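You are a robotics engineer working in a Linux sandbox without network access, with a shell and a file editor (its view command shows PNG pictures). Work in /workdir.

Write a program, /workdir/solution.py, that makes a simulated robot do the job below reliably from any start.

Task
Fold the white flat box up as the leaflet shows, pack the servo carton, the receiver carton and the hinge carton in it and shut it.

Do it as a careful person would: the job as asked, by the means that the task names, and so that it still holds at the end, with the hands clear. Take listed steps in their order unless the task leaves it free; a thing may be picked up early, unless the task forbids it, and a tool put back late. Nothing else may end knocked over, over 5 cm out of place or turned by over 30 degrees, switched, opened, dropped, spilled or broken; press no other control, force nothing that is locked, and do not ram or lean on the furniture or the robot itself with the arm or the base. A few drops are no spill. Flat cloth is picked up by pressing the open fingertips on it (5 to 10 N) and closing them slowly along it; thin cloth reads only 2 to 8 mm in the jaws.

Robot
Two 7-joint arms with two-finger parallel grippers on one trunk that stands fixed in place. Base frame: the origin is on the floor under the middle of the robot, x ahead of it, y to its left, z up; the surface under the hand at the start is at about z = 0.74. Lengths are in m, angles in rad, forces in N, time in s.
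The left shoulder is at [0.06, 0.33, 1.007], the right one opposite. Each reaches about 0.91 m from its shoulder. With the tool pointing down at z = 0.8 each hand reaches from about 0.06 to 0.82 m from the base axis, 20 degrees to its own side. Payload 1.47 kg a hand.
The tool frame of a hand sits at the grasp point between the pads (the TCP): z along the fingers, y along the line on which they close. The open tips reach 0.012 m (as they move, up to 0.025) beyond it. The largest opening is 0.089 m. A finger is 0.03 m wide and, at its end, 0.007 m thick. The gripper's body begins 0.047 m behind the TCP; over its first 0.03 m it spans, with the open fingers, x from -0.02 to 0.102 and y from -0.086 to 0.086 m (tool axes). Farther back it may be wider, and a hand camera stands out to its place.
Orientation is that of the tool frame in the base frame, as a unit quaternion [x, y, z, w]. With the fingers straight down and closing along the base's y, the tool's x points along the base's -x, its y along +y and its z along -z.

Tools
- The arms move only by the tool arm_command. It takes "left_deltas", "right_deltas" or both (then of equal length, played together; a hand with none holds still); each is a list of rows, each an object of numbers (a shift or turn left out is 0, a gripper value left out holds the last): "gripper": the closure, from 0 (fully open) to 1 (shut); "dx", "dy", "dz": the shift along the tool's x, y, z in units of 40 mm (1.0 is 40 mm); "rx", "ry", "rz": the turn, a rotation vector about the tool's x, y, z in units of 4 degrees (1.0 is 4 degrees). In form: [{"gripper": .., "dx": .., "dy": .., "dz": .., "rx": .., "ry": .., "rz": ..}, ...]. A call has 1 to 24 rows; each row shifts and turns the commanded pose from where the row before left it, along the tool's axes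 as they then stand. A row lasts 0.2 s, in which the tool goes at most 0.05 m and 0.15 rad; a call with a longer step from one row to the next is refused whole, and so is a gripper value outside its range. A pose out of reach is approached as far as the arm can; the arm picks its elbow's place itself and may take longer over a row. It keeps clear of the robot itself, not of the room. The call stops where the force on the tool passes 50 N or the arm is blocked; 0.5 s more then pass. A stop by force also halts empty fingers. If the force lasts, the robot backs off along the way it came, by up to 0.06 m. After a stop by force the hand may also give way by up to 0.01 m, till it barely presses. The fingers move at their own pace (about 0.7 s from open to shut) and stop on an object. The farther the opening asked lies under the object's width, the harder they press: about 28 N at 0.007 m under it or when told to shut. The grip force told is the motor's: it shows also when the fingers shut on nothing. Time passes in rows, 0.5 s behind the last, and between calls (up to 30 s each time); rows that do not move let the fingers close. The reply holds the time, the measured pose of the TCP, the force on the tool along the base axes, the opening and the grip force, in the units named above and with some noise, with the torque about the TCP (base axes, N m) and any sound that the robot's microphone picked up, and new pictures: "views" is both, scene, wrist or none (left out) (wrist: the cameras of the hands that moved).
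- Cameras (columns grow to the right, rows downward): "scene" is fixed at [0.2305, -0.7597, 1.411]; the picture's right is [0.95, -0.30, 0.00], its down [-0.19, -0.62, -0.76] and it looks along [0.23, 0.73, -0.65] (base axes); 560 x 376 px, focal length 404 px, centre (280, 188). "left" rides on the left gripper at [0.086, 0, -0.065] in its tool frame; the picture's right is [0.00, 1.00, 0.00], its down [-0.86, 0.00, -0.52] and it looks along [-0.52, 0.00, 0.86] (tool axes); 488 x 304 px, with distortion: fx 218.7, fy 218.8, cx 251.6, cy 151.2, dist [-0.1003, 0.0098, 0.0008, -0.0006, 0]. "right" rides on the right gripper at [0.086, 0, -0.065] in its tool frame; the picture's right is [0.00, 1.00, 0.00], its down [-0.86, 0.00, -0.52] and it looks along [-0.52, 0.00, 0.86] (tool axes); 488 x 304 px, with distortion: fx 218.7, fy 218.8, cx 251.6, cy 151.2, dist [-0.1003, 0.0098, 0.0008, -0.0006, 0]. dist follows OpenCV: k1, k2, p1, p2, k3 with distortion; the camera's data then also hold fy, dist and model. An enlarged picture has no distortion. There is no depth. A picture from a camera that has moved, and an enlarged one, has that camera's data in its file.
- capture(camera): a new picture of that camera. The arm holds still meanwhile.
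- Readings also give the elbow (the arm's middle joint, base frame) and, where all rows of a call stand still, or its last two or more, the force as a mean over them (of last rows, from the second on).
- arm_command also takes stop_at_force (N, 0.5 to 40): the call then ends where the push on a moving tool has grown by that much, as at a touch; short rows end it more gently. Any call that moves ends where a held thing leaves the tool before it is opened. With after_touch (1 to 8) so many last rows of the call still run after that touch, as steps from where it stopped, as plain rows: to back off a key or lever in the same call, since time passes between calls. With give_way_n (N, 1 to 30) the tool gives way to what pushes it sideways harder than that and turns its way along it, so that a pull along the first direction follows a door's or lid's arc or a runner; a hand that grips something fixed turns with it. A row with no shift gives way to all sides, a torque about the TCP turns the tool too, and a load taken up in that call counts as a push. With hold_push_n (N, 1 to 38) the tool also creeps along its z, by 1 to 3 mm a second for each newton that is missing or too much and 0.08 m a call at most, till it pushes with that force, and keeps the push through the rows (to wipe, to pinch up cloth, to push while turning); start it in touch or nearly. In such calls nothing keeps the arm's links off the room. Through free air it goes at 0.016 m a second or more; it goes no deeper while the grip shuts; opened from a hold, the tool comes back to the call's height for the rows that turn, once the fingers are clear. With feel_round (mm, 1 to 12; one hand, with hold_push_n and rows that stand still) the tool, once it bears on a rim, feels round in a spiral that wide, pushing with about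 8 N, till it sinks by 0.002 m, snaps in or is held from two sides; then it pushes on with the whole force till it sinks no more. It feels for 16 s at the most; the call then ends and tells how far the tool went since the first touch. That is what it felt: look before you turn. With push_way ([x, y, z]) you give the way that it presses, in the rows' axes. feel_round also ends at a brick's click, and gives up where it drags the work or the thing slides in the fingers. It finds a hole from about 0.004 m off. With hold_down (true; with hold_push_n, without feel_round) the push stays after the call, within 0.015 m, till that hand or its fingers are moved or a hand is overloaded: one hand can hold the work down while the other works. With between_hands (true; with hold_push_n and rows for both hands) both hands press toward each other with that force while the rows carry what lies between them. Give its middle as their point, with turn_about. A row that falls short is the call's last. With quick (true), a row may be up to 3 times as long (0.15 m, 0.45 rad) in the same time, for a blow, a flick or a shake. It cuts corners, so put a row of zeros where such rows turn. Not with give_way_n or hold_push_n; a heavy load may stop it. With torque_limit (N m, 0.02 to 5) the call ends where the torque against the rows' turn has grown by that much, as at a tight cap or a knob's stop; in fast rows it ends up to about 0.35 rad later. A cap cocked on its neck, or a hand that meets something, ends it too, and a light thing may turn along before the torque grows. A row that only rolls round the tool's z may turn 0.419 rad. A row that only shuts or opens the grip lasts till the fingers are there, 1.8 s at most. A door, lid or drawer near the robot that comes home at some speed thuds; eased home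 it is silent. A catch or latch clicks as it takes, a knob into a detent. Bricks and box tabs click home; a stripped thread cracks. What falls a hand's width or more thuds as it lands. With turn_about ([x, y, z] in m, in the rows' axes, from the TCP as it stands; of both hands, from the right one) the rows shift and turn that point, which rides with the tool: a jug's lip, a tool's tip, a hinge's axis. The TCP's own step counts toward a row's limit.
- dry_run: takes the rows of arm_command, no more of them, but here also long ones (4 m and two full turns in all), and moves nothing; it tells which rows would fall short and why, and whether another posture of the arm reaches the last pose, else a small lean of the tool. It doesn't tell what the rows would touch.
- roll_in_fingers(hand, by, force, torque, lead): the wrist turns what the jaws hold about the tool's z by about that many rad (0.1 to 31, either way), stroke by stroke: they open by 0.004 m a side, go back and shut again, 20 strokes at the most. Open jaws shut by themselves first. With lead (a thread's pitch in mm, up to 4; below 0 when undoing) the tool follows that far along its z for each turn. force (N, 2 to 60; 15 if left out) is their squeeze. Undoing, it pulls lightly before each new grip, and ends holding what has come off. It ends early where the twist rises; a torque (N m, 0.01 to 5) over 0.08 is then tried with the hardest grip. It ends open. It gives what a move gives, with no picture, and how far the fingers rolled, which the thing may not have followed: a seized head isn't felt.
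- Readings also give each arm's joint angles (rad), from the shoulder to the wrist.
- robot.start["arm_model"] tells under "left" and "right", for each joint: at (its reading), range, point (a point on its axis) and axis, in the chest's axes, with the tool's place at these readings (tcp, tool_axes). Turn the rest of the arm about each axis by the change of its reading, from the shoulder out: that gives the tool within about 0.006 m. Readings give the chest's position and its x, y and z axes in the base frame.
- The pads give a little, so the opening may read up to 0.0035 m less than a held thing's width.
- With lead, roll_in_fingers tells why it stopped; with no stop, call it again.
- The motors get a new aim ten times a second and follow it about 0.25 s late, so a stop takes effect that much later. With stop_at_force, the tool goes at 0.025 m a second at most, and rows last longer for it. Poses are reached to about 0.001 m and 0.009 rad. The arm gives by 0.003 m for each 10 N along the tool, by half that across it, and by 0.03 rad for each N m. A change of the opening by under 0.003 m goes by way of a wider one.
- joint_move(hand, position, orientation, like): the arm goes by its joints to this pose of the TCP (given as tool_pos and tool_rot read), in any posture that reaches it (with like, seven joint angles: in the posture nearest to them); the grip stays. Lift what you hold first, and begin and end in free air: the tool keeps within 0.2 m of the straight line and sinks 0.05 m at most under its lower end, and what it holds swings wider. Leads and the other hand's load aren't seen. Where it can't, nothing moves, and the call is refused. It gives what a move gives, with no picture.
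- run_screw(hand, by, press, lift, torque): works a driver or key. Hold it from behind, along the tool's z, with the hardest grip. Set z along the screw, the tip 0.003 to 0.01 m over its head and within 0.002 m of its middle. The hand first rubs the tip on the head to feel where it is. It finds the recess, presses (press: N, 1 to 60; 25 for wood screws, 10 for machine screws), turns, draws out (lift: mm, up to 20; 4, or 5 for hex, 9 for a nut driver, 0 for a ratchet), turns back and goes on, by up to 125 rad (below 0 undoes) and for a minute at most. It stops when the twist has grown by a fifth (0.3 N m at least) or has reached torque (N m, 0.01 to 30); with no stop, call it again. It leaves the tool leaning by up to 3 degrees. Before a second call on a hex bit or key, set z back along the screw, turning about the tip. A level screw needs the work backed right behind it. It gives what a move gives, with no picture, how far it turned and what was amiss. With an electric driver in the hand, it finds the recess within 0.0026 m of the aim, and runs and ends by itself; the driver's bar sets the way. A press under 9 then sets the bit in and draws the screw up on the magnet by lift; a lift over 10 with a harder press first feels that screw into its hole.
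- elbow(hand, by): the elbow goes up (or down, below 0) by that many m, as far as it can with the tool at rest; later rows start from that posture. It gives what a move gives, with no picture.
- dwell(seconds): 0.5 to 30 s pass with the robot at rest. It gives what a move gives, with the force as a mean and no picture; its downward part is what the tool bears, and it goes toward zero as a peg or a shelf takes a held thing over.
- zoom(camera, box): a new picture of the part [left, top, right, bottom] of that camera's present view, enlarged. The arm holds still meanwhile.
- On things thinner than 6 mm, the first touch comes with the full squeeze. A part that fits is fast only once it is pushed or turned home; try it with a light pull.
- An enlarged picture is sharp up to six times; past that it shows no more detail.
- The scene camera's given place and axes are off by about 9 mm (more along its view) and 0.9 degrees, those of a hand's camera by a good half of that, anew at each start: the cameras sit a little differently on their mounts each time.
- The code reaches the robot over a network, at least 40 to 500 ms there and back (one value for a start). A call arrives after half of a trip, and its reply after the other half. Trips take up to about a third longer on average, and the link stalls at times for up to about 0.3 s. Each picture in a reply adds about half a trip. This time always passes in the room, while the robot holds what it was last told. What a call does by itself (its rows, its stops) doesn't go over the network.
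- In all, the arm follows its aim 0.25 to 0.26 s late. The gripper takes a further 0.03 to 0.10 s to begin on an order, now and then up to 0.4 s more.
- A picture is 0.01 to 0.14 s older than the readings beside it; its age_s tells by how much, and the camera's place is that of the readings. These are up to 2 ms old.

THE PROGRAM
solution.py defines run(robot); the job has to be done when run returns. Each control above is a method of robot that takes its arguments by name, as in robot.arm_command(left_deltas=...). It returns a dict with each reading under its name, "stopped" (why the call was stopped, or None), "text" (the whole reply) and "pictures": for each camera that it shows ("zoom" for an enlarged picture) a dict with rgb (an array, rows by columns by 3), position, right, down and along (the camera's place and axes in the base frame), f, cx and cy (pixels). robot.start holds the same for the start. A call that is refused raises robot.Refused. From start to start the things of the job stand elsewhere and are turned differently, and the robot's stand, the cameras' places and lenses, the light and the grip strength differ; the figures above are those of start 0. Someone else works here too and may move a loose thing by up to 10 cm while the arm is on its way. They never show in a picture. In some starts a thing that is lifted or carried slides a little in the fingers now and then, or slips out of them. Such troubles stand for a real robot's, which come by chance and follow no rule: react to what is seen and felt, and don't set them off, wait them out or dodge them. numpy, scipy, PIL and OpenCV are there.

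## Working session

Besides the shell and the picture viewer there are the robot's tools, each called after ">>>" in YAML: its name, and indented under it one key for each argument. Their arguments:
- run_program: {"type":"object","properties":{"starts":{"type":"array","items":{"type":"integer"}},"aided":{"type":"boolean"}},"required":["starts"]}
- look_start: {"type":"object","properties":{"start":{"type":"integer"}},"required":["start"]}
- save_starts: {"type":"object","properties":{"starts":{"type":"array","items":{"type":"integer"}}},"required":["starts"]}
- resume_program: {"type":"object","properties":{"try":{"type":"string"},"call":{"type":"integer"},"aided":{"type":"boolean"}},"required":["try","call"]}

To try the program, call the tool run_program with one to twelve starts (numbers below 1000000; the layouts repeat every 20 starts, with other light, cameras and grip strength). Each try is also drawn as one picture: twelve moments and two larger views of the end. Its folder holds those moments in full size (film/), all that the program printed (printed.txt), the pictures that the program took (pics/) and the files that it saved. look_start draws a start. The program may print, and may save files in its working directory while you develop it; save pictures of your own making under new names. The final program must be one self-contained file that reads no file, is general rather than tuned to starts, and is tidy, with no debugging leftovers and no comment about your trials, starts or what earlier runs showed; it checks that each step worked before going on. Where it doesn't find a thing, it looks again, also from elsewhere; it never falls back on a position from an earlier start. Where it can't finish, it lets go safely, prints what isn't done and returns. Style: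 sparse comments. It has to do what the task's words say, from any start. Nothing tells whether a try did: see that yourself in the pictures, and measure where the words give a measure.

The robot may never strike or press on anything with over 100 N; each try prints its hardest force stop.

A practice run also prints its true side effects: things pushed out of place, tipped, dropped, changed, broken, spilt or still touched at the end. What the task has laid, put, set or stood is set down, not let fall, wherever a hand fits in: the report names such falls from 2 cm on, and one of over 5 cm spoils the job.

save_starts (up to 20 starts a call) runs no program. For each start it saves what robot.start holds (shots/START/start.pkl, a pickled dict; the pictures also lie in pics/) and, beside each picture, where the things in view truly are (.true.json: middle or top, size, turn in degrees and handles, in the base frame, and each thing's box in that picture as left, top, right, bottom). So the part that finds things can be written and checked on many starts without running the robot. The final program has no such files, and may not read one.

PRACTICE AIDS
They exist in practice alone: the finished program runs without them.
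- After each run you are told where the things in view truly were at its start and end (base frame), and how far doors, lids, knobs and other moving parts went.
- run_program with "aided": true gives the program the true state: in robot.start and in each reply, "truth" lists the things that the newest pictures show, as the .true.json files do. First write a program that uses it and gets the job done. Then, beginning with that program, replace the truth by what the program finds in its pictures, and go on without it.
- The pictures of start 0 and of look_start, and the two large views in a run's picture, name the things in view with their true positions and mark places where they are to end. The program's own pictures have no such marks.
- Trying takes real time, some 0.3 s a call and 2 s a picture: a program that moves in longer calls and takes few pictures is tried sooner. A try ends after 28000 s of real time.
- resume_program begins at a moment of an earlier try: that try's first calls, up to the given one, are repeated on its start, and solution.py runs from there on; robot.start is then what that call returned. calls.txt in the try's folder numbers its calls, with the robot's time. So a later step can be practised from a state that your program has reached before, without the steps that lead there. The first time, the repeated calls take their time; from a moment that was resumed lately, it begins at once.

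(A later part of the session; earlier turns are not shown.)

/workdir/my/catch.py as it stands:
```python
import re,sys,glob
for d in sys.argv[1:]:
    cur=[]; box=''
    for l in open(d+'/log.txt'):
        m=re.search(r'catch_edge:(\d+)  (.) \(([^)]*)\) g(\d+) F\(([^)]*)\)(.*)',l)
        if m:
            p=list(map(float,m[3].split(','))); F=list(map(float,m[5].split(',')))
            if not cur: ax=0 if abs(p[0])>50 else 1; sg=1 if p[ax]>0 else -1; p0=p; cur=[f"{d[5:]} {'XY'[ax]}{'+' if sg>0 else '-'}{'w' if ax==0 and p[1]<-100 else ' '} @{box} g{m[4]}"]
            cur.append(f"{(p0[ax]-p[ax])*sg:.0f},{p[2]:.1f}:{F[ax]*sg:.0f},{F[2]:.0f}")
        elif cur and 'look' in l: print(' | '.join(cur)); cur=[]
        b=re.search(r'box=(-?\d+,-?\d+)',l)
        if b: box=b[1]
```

>>> run_program:
  starts: [2,4,11,13,14,15]
  aided: true

```text
start 2: the program ran to its end; ended at 854 s after 401 calls; force stops 0; side effects: none; picture: runs/050_start2/film.png
truly, at the start (base frame, m): white flat box middle [0.478, -0.15, 0.741], turned 160.0 degrees; servo carton middle [0.341, 0.116, 0.75], turned 2.0 degrees; white flat box inside top [0.478, -0.152, 0.743], turned 160.0 degrees; receiver carton middle [0.424, 0.104, 0.749], turned -70.0 degrees; hinge carton middle [0.639, 0.084, 0.749], turned 55.0 degrees; wing rib middle [0.538, 0.154, 0.761], turned -90.0 degrees; wing rib middle [0.533, 0.182, 0.761], turned -90.0 degrees; aileron servo middle [0.377, 0.205, 0.756], turned -82.0 degrees; wing rib middle [0.541, 0.21, 0.761], turned -90.0 degrees; wing rib middle [0.535, 0.238, 0.761], turned -90.0 degrees; wing rib middle [0.54, 0.266, 0.761], turned -90.0 degrees; white flat box right front ear middle [0.4, -0.007, 0.741], turned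 to -0.0 degrees (shut 90.0, open 0.0); white flat box back wall middle [0.441, -0.252, 0.741], turned to -0.0 degrees (shut 90.0, open 0.0); white flat box inner wall middle [0.536, 0.007, 0.741], turned to -0.0 degrees (shut 90.0, open 0.0); wing rib middle [0.532, 0.294, 0.761], turned -90.0 degrees; white flat box right side middle [0.363, -0.108, 0.741], turned to 0.0 degrees (shut 90.0, open 0.0)
truly, at the end (base frame, m): white flat box middle [0.44, -0.07, 0.741], turned -180.0 degrees; servo carton middle [0.443, -0.045, 0.753], turned 0.0 degrees; white flat box inside top [0.44, -0.071, 0.743], turned -180.0 degrees; receiver carton middle [0.395, -0.095, 0.752], turned 0.0 degrees; hinge carton middle [0.487, -0.095, 0.752], turned 0.0 degrees; aileron servo middle [0.377, 0.205, 0.756], turned -82.0 degrees; wing rib middle [0.533, 0.182, 0.761], turned -90.0 degrees; wing rib middle [0.538, 0.154, 0.761], turned -90.0 degrees; wing rib middle [0.541, 0.21, 0.761], turned -90.0 degrees; wing rib middle [0.535, 0.238, 0.761], turned -90.0 degrees; wing rib middle [0.54, 0.266, 0.761], turned -90.0 degrees; white flat box wall top middle [0.439, 0.009, 0.795], turned to 86.0 degrees (shut 90.0, open 0.0); wing rib middle [0.532, 0.294, 0.761], turned -90.0 degrees; root brace middle [0.397, 0.315, 0.752], turned -90.0 degrees; white flat box back wall middle [0.44, -0.152, 0.768], turned to 87.7 degrees (shut 90.0, open 0.0); rib holder middle [0.532, 0.28, 0.747], turned -90.0 degrees
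truly, parts that move: white flat box right front ear turns from 90 (shut) to 0 (open) degrees: -0 at the start, -61.3 to 152.9 on the way, 89.6 at the end; white flat box back wall turns from 90 (shut) to 0 (open) degrees: -0 at the start, -1 to 90.5 on the way, 87.7 at the end; white flat box inner wall turns from 90 (shut) to 0 (open) degrees: -0 at the start, -0 to 129.5 on the way, 93.2 at the end; white flat box right side turns from 90 (shut) to 0 (open) degrees: 0 at the start, 0 to 155.7 on the way, 89.3 at the end; white flat box right back ear turns from 90 (shut) to 0 (open) degrees: 0 at the start, -61.2 to 154.6 on the way, 89.5 at the end; white flat box front wall turns from 90 (shut) to 0 (open) degrees: -0 at the start, -0.1 to 90.6 on the way, 89.5 at the end; white flat box lid turns from 90 (shut) to 0 (open) degrees: 0 at the start, -0.3 to 92.7 on the way, 92.7 at the end; white flat box left side turns from 90 (shut) to 0 (open) degrees: 0 at the start, 0 to 159.3 on the way, 89.3 at the end
{'bw': '88', 'fw': '90', 'lbe': '90', 'ls': '89', 'l': '93', 'rbe': '90', 'rs': '89', 'box': '440,-70,0', 'tilt': '0', 'rlw': '96', 'iw': '93', 'lfe': '90', 'rfe': '90', 'wt': '86', 'llw': '97', 'lf': '87'} calls 401 The box is folded, packed and shut.

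start 4: the program ran to its end; ended at 781 s after 403 calls; force stops 0; side effects: none; picture: runs/050_start4/film.png
truly, at the start (base frame, m): white flat box middle [0.414, -0.258, 0.741], turned -174.0 degrees; servo carton middle [0.335, 0.062, 0.75], turned 119.0 degrees; white flat box inside top [0.414, -0.26, 0.743], turned -174.0 degrees; receiver carton middle [0.434, 0.014, 0.749], turned 90.0 degrees; hinge carton middle [0.27, -0.056, 0.749], turned 179.0 degrees; white flat box back wall middle [0.426, -0.366, 0.741], turned to -0.0 degrees (shut 90.0, open 0.0); white flat box left back ear middle [0.548, -0.352, 0.741], turned to 0.0 degrees (shut 90.0, open 0.0); white flat box left side middle [0.536, -0.245, 0.741], turned to 0.0 degrees (shut 90.0, open 0.0); white flat box lid middle [0.437, -0.468, 0.741], turned to 0.0 degrees (shut 90.0, open 0.0); white flat box right back ear middle [0.303, -0.378, 0.741], turned to 0.0 degrees (shut 90.0, open 0.0); white flat box right side middle [0.291, -0.271, 0.741], turned to 0.0 degrees (shut 90.0, open 0.0); wing rib middle [0.488, 0.104, 0.761], turned -90.0 degrees; wing rib middle [0.483, 0.132, 0.761], turned -90.0 degrees; aileron servo middle [0.327, 0.155, 0.756], turned -82.0 degrees; white flat box left lid wing middle [0.549, -0.459, 0.741], turned to 0.0 degrees (shut 90.0, open 0.0); white flat box front wall middle [0.402, -0.15, 0.741], turned to -0.0 degrees (shut 90.0, open 0.0)
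truly, at the end (base frame, m): white flat box middle [0.404, -0.217, 0.741], turned 180.0 degrees; servo carton middle [0.404, -0.193, 0.753], turned 180.0 degrees; white flat box inside top [0.404, -0.218, 0.743], turned 180.0 degrees; receiver carton middle [0.359, -0.243, 0.752], turned 0.0 degrees; hinge carton middle [0.45, -0.243, 0.752], turned -180.0 degrees; wing rib middle [0.488, 0.104, 0.761], turned -90.0 degrees; wing rib middle [0.483, 0.132, 0.761], turned -90.0 degrees; white flat box wall top middle [0.404, -0.138, 0.795], turned to 86.4 degrees (shut 90.0, open 0.0); aileron servo middle [0.327, 0.155, 0.756], turned -82.0 degrees; wing rib middle [0.491, 0.16, 0.761], turned -90.0 degrees; white flat box back wall middle [0.403, -0.299, 0.768], turned to 87.7 degrees (shut 90.0, open 0.0); white flat box front wall middle [0.404, -0.135, 0.768], turned to 89.5 degrees (shut 90.0, open 0.0); white flat box inner wall middle [0.404, -0.142, 0.769], turned to 92.8 degrees (shut 90.0, open 0.0); white flat box lid flap middle [0.404, -0.146, 0.771], turned to 87.1 degrees (shut 90.0, open 0.0); white flat box left back ear middle [0.471, -0.295, 0.768], turned to 89.5 degrees (shut 90.0, open 0.0); white flat box right back ear middle [0.336, -0.295, 0.768], turned to 89.5 degrees (shut 90.0, open 0.0)
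truly, parts that move: white flat box back wall turns from 90 (shut) to 0 (open) degrees: -0 at the start, -1.1 to 90.5 on the way, 87.7 at the end; white flat box left back ear turns from 90 (shut) to 0 (open) degrees: 0 at the start, -70 to 152.8 on the way, 89.5 at the end; white flat box left side turns from 90 (shut) to 0 (open) degrees: 0 at the start, 0 to 158.5 on the way, 89.3 at the end; white flat box lid turns from 90 (shut) to 0 (open) degrees: 0 at the start, -0.4 to 92.7 on the way, 92.7 at the end; white flat box right back ear turns from 90 (shut) to 0 (open) degrees: 0 at the start, -64.2 to 151.8 on the way, 89.5 at the end; white flat box right side turns from 90 (shut) to 0 (open) degrees: 0 at the start, 0 to 156.6 on the way, 89.3 at the end; white flat box left lid wing turns from 90 (shut) to 0 (open) degrees: 0 at the start, 0 to 164 on the way, 95.1 at the end; white flat box front wall turns from 90 (shut) to 0 (open) degrees: -0 at the start, -0.1 to 90.5 on the way, 89.5 at the end
{'bw': '88', 'lbe': '90', 'llw': '95', 'ls': '89', 'l': '93', 'rbe': '90', 'rs': '89', 'box': '404,-217,0', 'tilt': '0', 'fw': '90', 'rfe': '90', 'wt': '86', 'iw': '93', 'lfe': '90', 'rlw': '96', 'lf': '87'} calls 403 The box is folded, packed and shut.

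start 11: the program ran to its end; ended at 748 s after 400 calls; force stops 0; side effects: none; picture: runs/050_start11/film.png
truly, at the start (base frame, m): white flat box middle [0.389, -0.158, 0.741], turned -170.0 degrees; servo carton middle [0.594, 0.067, 0.75], turned 114.0 degrees; white flat box inside top [0.39, -0.159, 0.743], turned -170.0 degrees; receiver carton middle [0.305, 0.127, 0.749], turned -116.0 degrees; hinge carton middle [0.422, 0.102, 0.749], turned -114.0 degrees; wing rib middle [0.488, 0.204, 0.761], turned -90.0 degrees; wing rib middle [0.483, 0.232, 0.761], turned -90.0 degrees; white flat box back wall middle [0.409, -0.264, 0.741], turned to -0.0 degrees (shut 90.0, open 0.0); wing rib middle [0.491, 0.26, 0.761], turned -90.0 degrees; wing rib middle [0.485, 0.288, 0.761], turned -90.0 degrees; white flat box lid middle [0.428, -0.366, 0.741], turned to 0.0 degrees (shut 90.0, open 0.0); white flat box left back ear middle [0.53, -0.241, 0.741], turned to 0.0 degrees (shut 90.0, open 0.0); aileron servo middle [0.327, 0.255, 0.756], turned -82.0 degrees; wing rib middle [0.49, 0.316, 0.761], turned -90.0 degrees; white flat box right back ear middle [0.288, -0.286, 0.741], turned to 0.0 degrees (shut 90.0, open 0.0); white flat box left lid wing middle [0.539, -0.349, 0.741], turned to 0.0 degrees (shut 90.0, open 0.0)
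truly, at the end (base frame, m): white flat box middle [0.4, -0.068, 0.741], turned -178.0 degrees; servo carton middle [0.399, -0.044, 0.753], turned -178.0 degrees; white flat box inside top [0.4, -0.07, 0.743], turned -178.0 degrees; receiver carton middle [0.355, -0.095, 0.752], turned -178.0 degrees; hinge carton middle [0.448, -0.092, 0.752], turned -178.0 degrees; wing rib middle [0.488, 0.204, 0.761], turned -90.0 degrees; wing rib middle [0.483, 0.232, 0.761], turned -90.0 degrees; aileron servo middle [0.327, 0.255, 0.756], turned -82.0 degrees; wing rib middle [0.491, 0.26, 0.761], turned -90.0 degrees; white flat box wall top middle [0.398, 0.011, 0.795], turned to 84.1 degrees (shut 90.0, open 0.0); wing rib middle [0.485, 0.288, 0.761], turned -90.0 degrees; white flat box back wall middle [0.403, -0.151, 0.768], turned to 87.6 degrees (shut 90.0, open 0.0); white flat box front wall middle [0.397, 0.014, 0.768], turned to 89.5 degrees (shut 90.0, open 0.0); wing rib middle [0.49, 0.316, 0.761], turned -90.0 degrees; white flat box inner wall middle [0.398, 0.007, 0.769], turned to 95.1 degrees (shut 90.0, open 0.0); white flat box lid flap middle [0.398, 0.002, 0.772], turned to 87.3 degrees (shut 90.0, open 0.0)
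truly, parts that move: white flat box back wall turns from 90 (shut) to 0 (open) degrees: -0 at the start, -1.5 to 90.5 on the way, 87.6 at the end; white flat box lid turns from 90 (shut) to 0 (open) degrees: 0 at the start, -0.4 to 92.4 on the way, 92.4 at the end; white flat box left back ear turns from 90 (shut) to 0 (open) degrees: 0 at the start, -70.4 to 153.8 on the way, 89.5 at the end; white flat box right back ear turns from 90 (shut) to 0 (open) degrees: 0 at the start, -65.1 to 152.2 on the way, 89.5 at the end; white flat box left lid wing turns from 90 (shut) to 0 (open) degrees: 0 at the start, 0 to 166 on the way, 95.8 at the end; white flat box left side turns from 90 (shut) to 0 (open) degrees: 0 at the start, 0 to 158.6 on the way, 89.3 at the end; white flat box right lid wing turns from 90 (shut) to 0 (open) degrees: 0 at the start, 0 to 164.2 on the way, 95.2 at the end; white flat box right side turns from 90 (shut) to 0 (open) degrees: 0 at the start, 0 to 156.9 on the way, 89.3 at the end
{'bw': '88', 'lbe': '90', 'llw': '96', 'ls': '89', 'l': '92', 'rbe': '90', 'rlw': '95', 'box': '400,-68,2', 'tilt': '0', 'iw': '95', 'rfe': '90', 'rs': '89', 'fw': '90', 'lfe': '90', 'wt': '84', 'lf': '87'} calls 400 The box is folded, packed and shut.

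start 13: the program ran to its end; ended at 722 s after 398 calls; force stops 0; side effects: none; picture: runs/050_start13/film.png
truly, at the start (base frame, m): white flat box middle [0.466, -0.099, 0.741], turned 171.0 degrees; servo carton middle [0.339, 0.116, 0.75], turned 1.0 degrees; white flat box inside top [0.466, -0.101, 0.743], turned 171.0 degrees; receiver carton middle [0.498, 0.177, 0.749], turned 147.0 degrees; hinge carton middle [0.661, 0.107, 0.749], turned 124.0 degrees; white flat box left back ear middle [0.572, -0.224, 0.741], turned to 0.0 degrees (shut 90.0, open 0.0); white flat box back wall middle [0.45, -0.206, 0.741], turned to -0.0 degrees (shut 90.0, open 0.0); white flat box left lid wing middle [0.545, -0.328, 0.741], turned to 0.0 degrees (shut 90.0, open 0.0); wing rib middle [0.54, 0.366, 0.761], turned -90.0 degrees; wing rib middle [0.535, 0.338, 0.761], turned -90.0 degrees; wing rib middle [0.541, 0.31, 0.761], turned -90.0 degrees; wing rib middle [0.532, 0.394, 0.761], turned -90.0 degrees; white flat box left side middle [0.588, -0.118, 0.741], turned to 0.0 degrees (shut 90.0, open 0.0); wing rib middle [0.533, 0.282, 0.761], turned -90.0 degrees; white flat box lid middle [0.435, -0.308, 0.741], turned to 0.0 degrees (shut 90.0, open 0.0); wing rib middle [0.536, 0.422, 0.761], turned -90.0 degrees
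truly, at the end (base frame, m): white flat box middle [0.44, -0.043, 0.741], turned -180.0 degrees; servo carton middle [0.442, -0.018, 0.753], turned 0.0 degrees; receiver carton middle [0.395, -0.068, 0.752], turned -180.0 degrees; hinge carton middle [0.487, -0.067, 0.752], turned -180.0 degrees; wing rib middle [0.538, 0.254, 0.761], turned -90.0 degrees; wing rib middle [0.533, 0.282, 0.761], turned -90.0 degrees; aileron servo middle [0.377, 0.305, 0.756], turned -82.0 degrees; white flat box wall top middle [0.44, 0.036, 0.795], turned to 85.2 degrees (shut 90.0, open 0.0); wing rib middle [0.541, 0.31, 0.761], turned -90.0 degrees; white flat box back wall middle [0.441, -0.125, 0.768], turned to 87.7 degrees (shut 90.0, open 0.0); white flat box front wall middle [0.44, 0.039, 0.768], turned to 89.5 degrees (shut 90.0, open 0.0); wing rib middle [0.535, 0.338, 0.761], turned -90.0 degrees; white flat box inner wall middle [0.44, 0.032, 0.769], turned to 94.0 degrees (shut 90.0, open 0.0); white flat box lid flap middle [0.44, 0.028, 0.771], turned to 87.1 degrees (shut 90.0, open 0.0); white flat box left back ear middle [0.508, -0.121, 0.768], turned to 89.5 degrees (shut 90.0, open 0.0); white flat box right back ear middle [0.373, -0.121, 0.768], turned to 89.5 degrees (shut 90.0, open 0.0)
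truly, parts that move: white flat box left back ear turns from 90 (shut) to 0 (open) degrees: 0 at the start, -70.9 to 152.3 on the way, 89.5 at the end; white flat box back wall turns from 90 (shut) to 0 (open) degrees: -0 at the start, -1.3 to 90.5 on the way, 87.7 at the end; white flat box left lid wing turns from 90 (shut) to 0 (open) degrees: 0 at the start, 0 to 166.5 on the way, 96.2 at the end; white flat box left side turns from 90 (shut) to 0 (open) degrees: 0 at the start, 0 to 158.7 on the way, 89.3 at the end; white flat box lid turns from 90 (shut) to 0 (open) degrees: 0 at the start, -0.4 to 92.6 on the way, 92.6 at the end; white flat box lid flap turns from 90 (shut) to 0 (open) degrees: 0 at the start, 0 to 119.9 on the way, 87.1 at the end; white flat box right back ear turns from 90 (shut) to 0 (open) degrees: 0 at the start, -56.8 to 153.4 on the way, 89.5 at the end; white flat box right lid wing turns from 90 (shut) to 0 (open) degrees: 0 at the start, 0 to 164.2 on the way, 95.1 at the end
{'bw': '88', 'fw': '90', 'lbe': '90', 'lfe': '90', 'llw': '96', 'ls': '89', 'l': '93', 'lf': '87', 'rbe': '90', 'rfe': '90', 'rlw': '95', 'box': '440,-43,0', 'tilt': '0', 'iw': '94', 'rs': '89', 'wt': '85'} calls 398 The box is folded, packed and shut.

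start 14: the program ran to its end; ended at 772 s after 410 calls; force stops 0; side effects: none; picture: runs/050_start14/film.png
truly, at the start (base frame, m): white flat box middle [0.436, -0.135, 0.741], turned 172.0 degrees; servo carton middle [0.559, 0.154, 0.75], turned 173.0 degrees; white flat box inside top [0.436, -0.137, 0.743], turned 172.0 degrees; receiver carton middle [0.444, 0.138, 0.749], turned 8.0 degrees; hinge carton middle [0.341, 0.134, 0.749], turned 139.0 degrees; white flat box back wall middle [0.422, -0.242, 0.741], turned to -0.0 degrees (shut 90.0, open 0.0); white flat box right side middle [0.314, -0.119, 0.741], turned to 0.0 degrees (shut 90.0, open 0.0); wing rib middle [0.488, 0.204, 0.761], turned -90.0 degrees; wing rib middle [0.483, 0.232, 0.761], turned -90.0 degrees; white flat box left side middle [0.558, -0.151, 0.741], turned to 0.0 degrees (shut 90.0, open 0.0); white flat box right back ear middle [0.3, -0.226, 0.741], turned to 0.0 degrees (shut 90.0, open 0.0); wing rib middle [0.491, 0.26, 0.761], turned -90.0 degrees; white flat box left back ear middle [0.544, -0.258, 0.741], turned to 0.0 degrees (shut 90.0, open 0.0); white flat box front wall middle [0.451, -0.028, 0.741], turned to -0.0 degrees (shut 90.0, open 0.0); wing rib middle [0.485, 0.288, 0.761], turned -90.0 degrees; aileron servo middle [0.327, 0.255, 0.756], turned -82.0 degrees
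truly, at the end (base frame, m): white flat box middle [0.407, -0.035, 0.741], turned -179.0 degrees; servo carton middle [0.408, -0.01, 0.753], turned -177.0 degrees; white flat box inside top [0.407, -0.036, 0.743], turned -179.0 degrees; receiver carton middle [0.362, -0.062, 0.752], turned 1.0 degrees; hinge carton middle [0.454, -0.058, 0.752], turned -179.0 degrees; wing rib middle [0.483, 0.232, 0.761], turned -90.0 degrees; wing rib middle [0.488, 0.204, 0.761], turned -90.0 degrees; aileron servo middle [0.327, 0.255, 0.756], turned -82.0 degrees; wing rib middle [0.491, 0.26, 0.761], turned -90.0 degrees; wing rib middle [0.485, 0.288, 0.761], turned -90.0 degrees; white flat box wall top middle [0.406, 0.044, 0.795], turned to 86.5 degrees (shut 90.0, open 0.0); wing rib middle [0.49, 0.316, 0.761], turned -90.0 degrees; wing rib middle [0.482, 0.344, 0.761], turned -90.0 degrees; white flat box back wall middle [0.409, -0.117, 0.768], turned to 87.7 degrees (shut 90.0, open 0.0); white flat box front wall middle [0.406, 0.047, 0.768], turned to 89.5 degrees (shut 90.0, open 0.0); rib holder middle [0.482, 0.33, 0.747], turned -90.0 degrees
truly, parts that move: white flat box back wall turns from 90 (shut) to 0 (open) degrees: -0 at the start, -1.4 to 90.5 on the way, 87.7 at the end; white flat box right side turns from 90 (shut) to 0 (open) degrees: 0 at the start, 0 to 157.9 on the way, 89.3 at the end; white flat box left side turns from 90 (shut) to 0 (open) degrees: 0 at the start, 0 to 158.3 on the way, 89.3 at the end; white flat box right back ear turns from 90 (shut) to 0 (open) degrees: 0 at the start, -68.6 to 152.1 on the way, 89.5 at the end; white flat box left back ear turns from 90 (shut) to 0 (open) degrees: 0 at the start, -69.6 to 153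 on the way, 89.5 at the end; white flat box front wall turns from 90 (shut) to 0 (open) degrees: -0 at the start, -0.2 to 90.5 on the way, 89.5 at the end; white flat box lid turns from 90 (shut) to 0 (open) degrees: 0 at the start, -0.4 to 92.7 on the way, 92.7 at the end; white flat box right lid wing turns from 90 (shut) to 0 (open) degrees: 0 at the start, 0 to 162.2 on the way, 94.3 at the end
{'bw': '88', 'fw': '90', 'lbe': '90', 'ls': '89', 'l': '93', 'rbe': '90', 'rs': '89', 'box': '407,-35,1', 'tilt': '0', 'rlw': '94', 'iw': '93', 'lfe': '90', 'rfe': '90', 'wt': '86', 'llw': '96', 'lf': '87'} calls 410 The box is folded, packed and shut.

start 15: the program ran to its end; ended at 761 s after 397 calls; force stops 0; side effects: none; picture: runs/050_start15/film.png
truly, at the start (base frame, m): white flat box middle [0.386, -0.151, 0.741], turned 170.0 degrees; servo carton middle [0.265, 0.177, 0.75], turned 37.0 degrees; white flat box inside top [0.386, -0.152, 0.743], turned 170.0 degrees; receiver carton middle [0.438, 0.109, 0.749], turned 123.0 degrees; hinge carton middle [0.567, 0.026, 0.749], turned 57.0 degrees; wing rib middle [0.488, 0.204, 0.761], turned -90.0 degrees; wing rib middle [0.483, 0.232, 0.761], turned -90.0 degrees; wing rib middle [0.491, 0.26, 0.761], turned -90.0 degrees; wing rib middle [0.485, 0.288, 0.761], turned -90.0 degrees; aileron servo middle [0.327, 0.255, 0.756], turned -82.0 degrees; wing rib middle [0.49, 0.316, 0.761], turned -90.0 degrees; white flat box inner wall middle [0.415, 0.014, 0.741], turned to -0.0 degrees (shut 90.0, open 0.0); wing rib middle [0.482, 0.344, 0.761], turned -90.0 degrees; white flat box wall top middle [0.41, -0.014, 0.741], turned to -0.0 degrees (shut 90.0, open 0.0);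 rib holder middle [0.482, 0.33, 0.747], turned -90.0 degrees; white flat box front wall middle [0.405, -0.044, 0.741], turned to -0.0 degrees (shut 90.0, open 0.0)
truly, at the end (base frame, m): white flat box middle [0.402, -0.114, 0.741], turned 180.0 degrees; servo carton middle [0.402, -0.091, 0.753], turned -1.0 degrees; white flat box inside top [0.402, -0.115, 0.743], turned 180.0 degrees; receiver carton middle [0.354, -0.14, 0.752], turned 179.0 degrees; hinge carton middle [0.448, -0.141, 0.752], turned -1.0 degrees; wing rib middle [0.488, 0.204, 0.761], turned -90.0 degrees; wing rib middle [0.483, 0.232, 0.761], turned -90.0 degrees; white flat box wall top middle [0.403, -0.035, 0.795], turned to 84.2 degrees (shut 90.0, open 0.0); aileron servo middle [0.327, 0.255, 0.756], turned -82.0 degrees; wing rib middle [0.491, 0.26, 0.761], turned -90.0 degrees; white flat box back wall middle [0.402, -0.196, 0.768], turned to 87.7 degrees (shut 90.0, open 0.0); white flat box front wall middle [0.403, -0.032, 0.768], turned to 89.5 degrees (shut 90.0, open 0.0); white flat box inner wall middle [0.403, -0.039, 0.769], turned to 95.0 degrees (shut 90.0, open 0.0); white flat box lid flap middle [0.403, -0.043, 0.772], turned to 87.1 degrees (shut 90.0, open 0.0); wing rib middle [0.485, 0.288, 0.761], turned -90.0 degrees; white flat box right back ear middle [0.334, -0.192, 0.768], turned to 89.6 degrees (shut 90.0, open 0.0)
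truly, parts that move: white flat box inner wall turns from 90 (shut) to 0 (open) degrees: -0 at the start, -0 to 128 on the way, 95 at the end; white flat box wall top turns from 90 (shut) to 0 (open) degrees: -0 at the start, -0 to 87.8 on the way, 84.2 at the end; white flat box front wall turns from 90 (shut) to 0 (open) degrees: -0 at the start, -0.1 to 90.5 on the way, 89.5 at the end; white flat box back wall turns from 90 (shut) to 0 (open) degrees: -0 at the start, -1.6 to 90.5 on the way, 87.7 at the end; white flat box left side turns from 90 (shut) to 0 (open) degrees: 0 at the start, 0 to 159.3 on the way, 89.3 at the end; white flat box left back ear turns from 90 (shut) to 0 (open) degrees: 0 at the start, -72.7 to 152.6 on the way, 89.5 at the end; white flat box right back ear turns from 90 (shut) to 0 (open) degrees: 0 at the start, -60.5 to 152.8 on the way, 89.6 at the end; white flat box right side turns from 90 (shut) to 0 (open) degrees: 0 at the start, 0 to 155.5 on the way, 89.3 at the end
{'bw': '88', 'iw': '95', 'lbe': '90', 'ls': '89', 'box': '402,-114,0', 'tilt': '0', 'l': '93', 'rbe': '90', 'rlw': '94', 'rs': '89', 'fw': '90', 'lfe': '90', 'rfe': '90', 'wt': '84', 'llw': '96', 'lf': '87'} calls 397 The box is folded, packed and shut.
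```

```bash
cd /workdir; for r in runs/050_*; do echo == $r; grep -h "NOTE\|Trying\|REFUSED" $r/log.txt | cut -c1-110; grep "FIT.*check_shut" $r/log.txt | cut -c25-130; done; python3 my/catch.py runs/050_* | cut -c1-150
```

```text
== runs/050_start11
   NOTE 163 ['stopped in row 4 (left hand): the held thing left the tool; the commanded pose is now the measur
   NOTE 177 ['heard: click, click']
nspect q0.98 [400.8 -67.1   2.2] err [0.8 0.9 0.2] bw~87(-1) l~90(-2)
== runs/050_start13
   NOTE 179 ['heard: click, click']
nspect q0.98 [440.7 -40.6   0.3] err [0.7 2.4 0.3] bw~87(-1) l~90(-3)
== runs/050_start14
   NOTE 164 ['stopped in row 4 (left hand): the held thing left the tool; the commanded pose is now the measur
   NOTE 181 ['heard: click, click']
nspect q0.99 [407.2 -34.5   1.1] err [0.2 0.5 0.1] bw~88(-0) l~90(-3)
== runs/050_start15
   NOTE 162 ['stopped in row 4 (left hand): the held thing left the tool; the commanded pose is now the measur
   NOTE 177 ['heard: click, click']
nspect q0.99 [ 402.1 -113.5   -0.9] err [ 0.1  0.5 -0.9] bw~87(-1) l~90(-3)
== runs/050_start2
   NOTE 165 ['stopped in row 4 (left hand): the held thing left the tool; the commanded pose is now the measur
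   NOTE 168 ['stopped in row 4 (left hand): the held thing left the tool; the commanded pose is now the measur
   NOTE 181 ['heard: click, click']
nspect q0.98 [439.2 -67.6   0.3] err [-0.8  2.4  0.3] bw~87(-1) l~90(-3)
== runs/050_start4
   NOTE 166 ['stopped in row 4 (left hand): the held thing left the tool; the commanded pose is now the measur
   NOTE 169 ['stopped in row 5 (left hand): the held thing left the tool; the commanded pose is now the measur
   NOTE 182 ['heard: click, click']
nspect q0.98 [ 404.8 -215.6   -0. ] err [ 0.8  1.4 -0. ] bw~87(-1) l~90(-3)
050_start11 X-  @402,-154 g40 | -0,3.7:0,3 | 13,3.8:11,-0 | 32,42.1:14,9
050_start11 X+  @409,-154 g40 | 0,3.6:-0,2 | 13,3.5:10,0 | 14,3.6:11,-0 | 32,40.8:9,4
050_start11 Y+  @404,-154 g41 | 0,3.5:2,5 | 11,3.4:13,0 | 31,43.9:14,12
050_start11 X-w @399,-71 g70 | -0,5.8:-1,1 | -0,5.3:1,4 | 12,5.5:10,1 | 15,6.0:10,0 | 15,5.2:12,1 | 28,34.3:10,4
050_start11 X+w @405,-68 g41 | 0,3.9:-0,2 | 13,3.3:8,1 | 17,4.2:10,0 | 28,32.4:8,1
050_start11 Y-  @399,-69 g39 | -0,3.5:0,0 | -0,3.5:0,2 | 12,3.8:17,0 | 25,34.8:16,11
050_start13 X-  @440,-130 g40 | -0,3.6:0,0 | -0,3.2:3,11 | 13,3.4:12,5 | 16,3.4:12,2 | 33,41.2:11,6
050_start13 X+  @450,-129 g40 | 0,3.6:-0,2 | 14,3.8:9,0 | 15,3.5:10,1 | 32,39.8:9,3
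050_start13 Y+  @441,-129 g41 | 0,3.8:2,4 | 11,3.4:14,1 | 32,45.1:13,11
050_start13 X-w @437,-46 g40 | -0,3.7:2,5 | 11,3.5:11,1 | 26,34.3:14,8
050_start13 X+w @439,-45 g40 | 0,3.7:1,2 | 11,4.3:12,0 | 26,35.6:10,5
050_start13 Y-  @437,-45 g40 | -0,3.5:-0,2 | -0,3.2:-0,5 | 10,3.3:16,1 | 24,35.1:16,11
050_start14 X-  @401,-125 g41 | -0,2.7:6,17 | 15,3.7:12,2 | 34,42.3:14,9
050_start14 X+  @408,-124 g40 | 0,3.4:-1,3 | 13,3.8:10,0 | 15,4.1:12,0 | 32,40.7:9,4
050_start14 Y+  @402,-124 g40 | 0,3.7:1,4 | 9,3.4:14,2 | 31,44.6:15,13
050_start14 X-w @402,-37 g71 | -0,5.4:0,4 | 10,6.5:9,-0 | 12,5.8:11,0 | 26,36.2:10,4
050_start14 X+w @407,-37 g40 | 0,3.2:-0,3 | 13,3.4:10,0 | 26,33.2:10,3
050_start14 Y-  @404,-37 g40 | -0,3.3:0,5 | 13,4.5:16,0 | 27,35.9:14,10
050_start15 X-  @401,-164 g40 | -0,3.4:0,5 | 13,3.9:10,0 | 32,42.5:13,8
050_start15 X+  @407,-164 g40 | 0,3.7:0,2 | 11,4.8:12,0 | 30,42.6:10,6
050_start15 Y+  @403,-164 g40 | 0,3.4:2,4 | 9,3.3:14,0 | 31,45.2:14,12
050_start15 X-w @399,-116 g71 | -0,5.3:1,5 | 12,7.1:11,0 | 29,38.8:12,6
050_start15 X+w @403,-115 g40 | 0,3.6:-0,2 | 10,4.5:12,0 | 25,35.4:10,5
050_start15 Y-  @400,-115 g40 | -0,3.5:0,4 | 12,4.2:16,0 | 26,35.7:14,10
050_start2 X-  @440,-155 g40 | -0,3.5:1,4 | 12,3.6:10,1 | 15,3.5:11,1 | 33,42.0:11,6
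050_start2 X+  @446,-154 g40 | 0,3.4:-0,2 | 12,4.2:11,-0 | 30,42.5:10,5
050_start2 Y+  @441,-154 g40 | 0,3.6:0,3 | 10,3.4:13,2 | 29,43.9:14,10
050_start2 X-w @438,-72 g40 | -0,3.4:2,6 | 12,3.3:11,2 | 27,34.0:14,8
050_start2 X+w @440,-72 g41 | 0,3.7:-0,1 | -0,3.6:-0,4 | 12,3.2:12,1 | 26,34.4:11,6
050_start2 Y-  @437,-72 g40 | -0,3.3:0,3 | 10,4.8:17,1 | 26,36.2:14,10
050_start4 X-  @401,-300 g71 | -0,5.8:1,4 | 12,5.7:10,0 | 32,43.4:13,6
050_start4 X+  @408,-299 g40 | 0,3.6:1,1 | -0,3.5:-0,4 | 12,3.3:10,1 | 14,3.2:12,1 | 31,41.1:10,5
050_start4 Y+  @403,-300 g40 | 0,3.6:1,3 | 10,3.5:11,2 | 32,45.3:12,10
050_start4 X-w @399,-218 g71 | -0,5.4:1,6 | 11,5.8:12,0 | 27,37.5:13,8
050_start4 X+w @405,-216 g40 | 0,3.7:-1,2 | 13,4.1:10,0 | 28,35.2:10,5
050_start4 Y-  @402,-216 g40 | -0,3.5:-0,3 | 10,5.0:15,0 | 24,35.7:13,9
```

View /workdir/runs/050_start4/film.png

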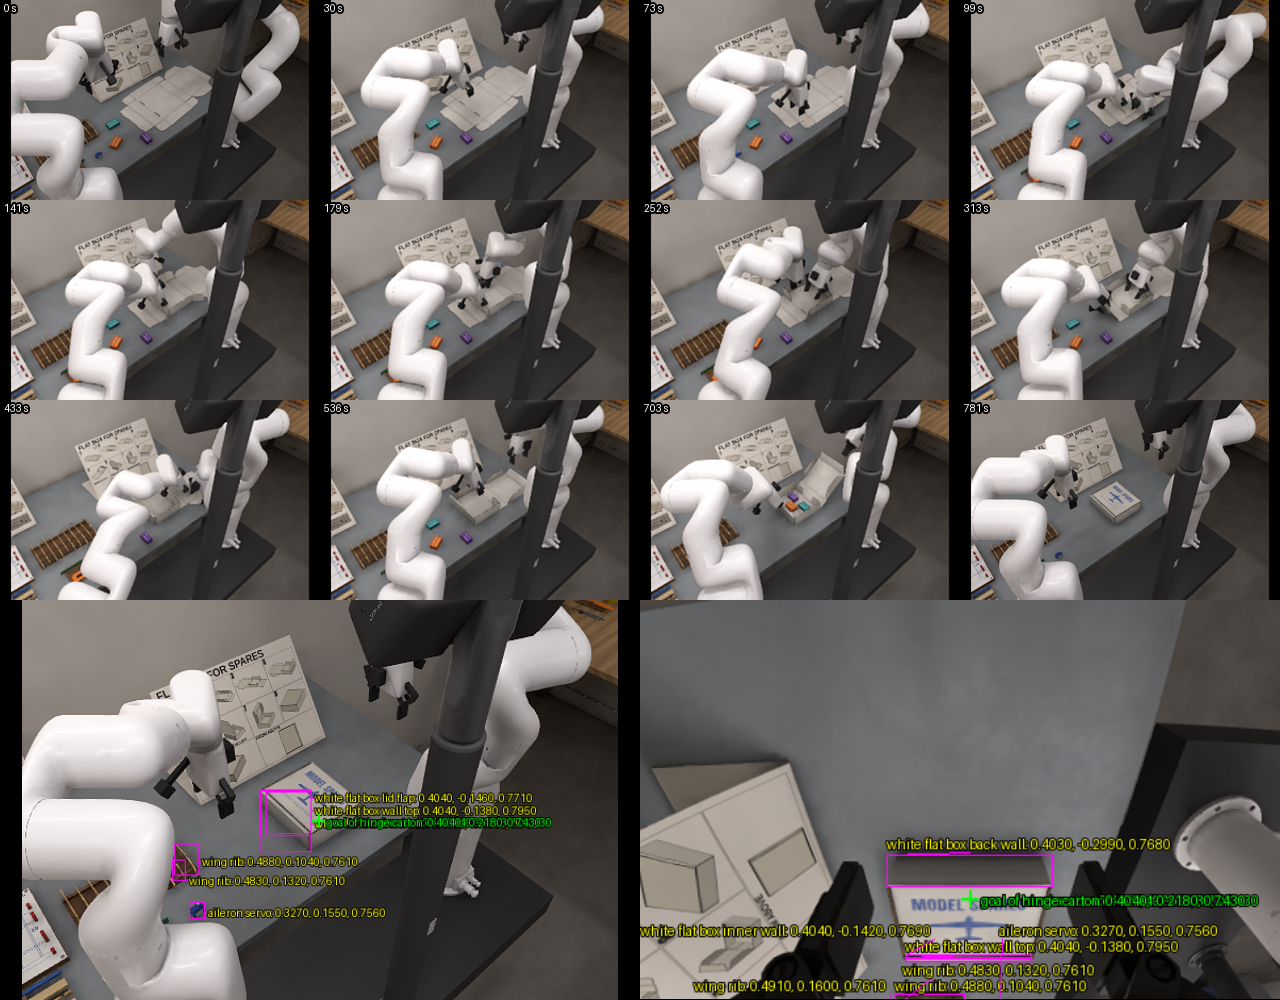

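```bash
cd /workdir && ls runs/002*/pics runs/003*/pics 2>/dev/null | head -40
```

```text
runs/002_start0/pics:
000_left.json
000_left.png
000_right.json
000_right.png
000_scene.json
000_scene.png
001_zoom.json
001_zoom.png
002_zoom.json
002_zoom.png
003_zoom.json
003_zoom.png
004_zoom.json
004_zoom.png
005_zoom.json
005_zoom.png
006_zoom.json
006_zoom.png
007_zoom.json
007_zoom.png

runs/003_start3/pics:
000_left.json
000_left.png
000_right.json
000_right.png
000_scene.json
000_scene.png
026_left.json
026_left.png
027_zoom.json
027_zoom.png
029_left.json
029_left.png
030_zoom.json
030_zoom.png
033_left.json
033_left.png
034_zoom.json
```

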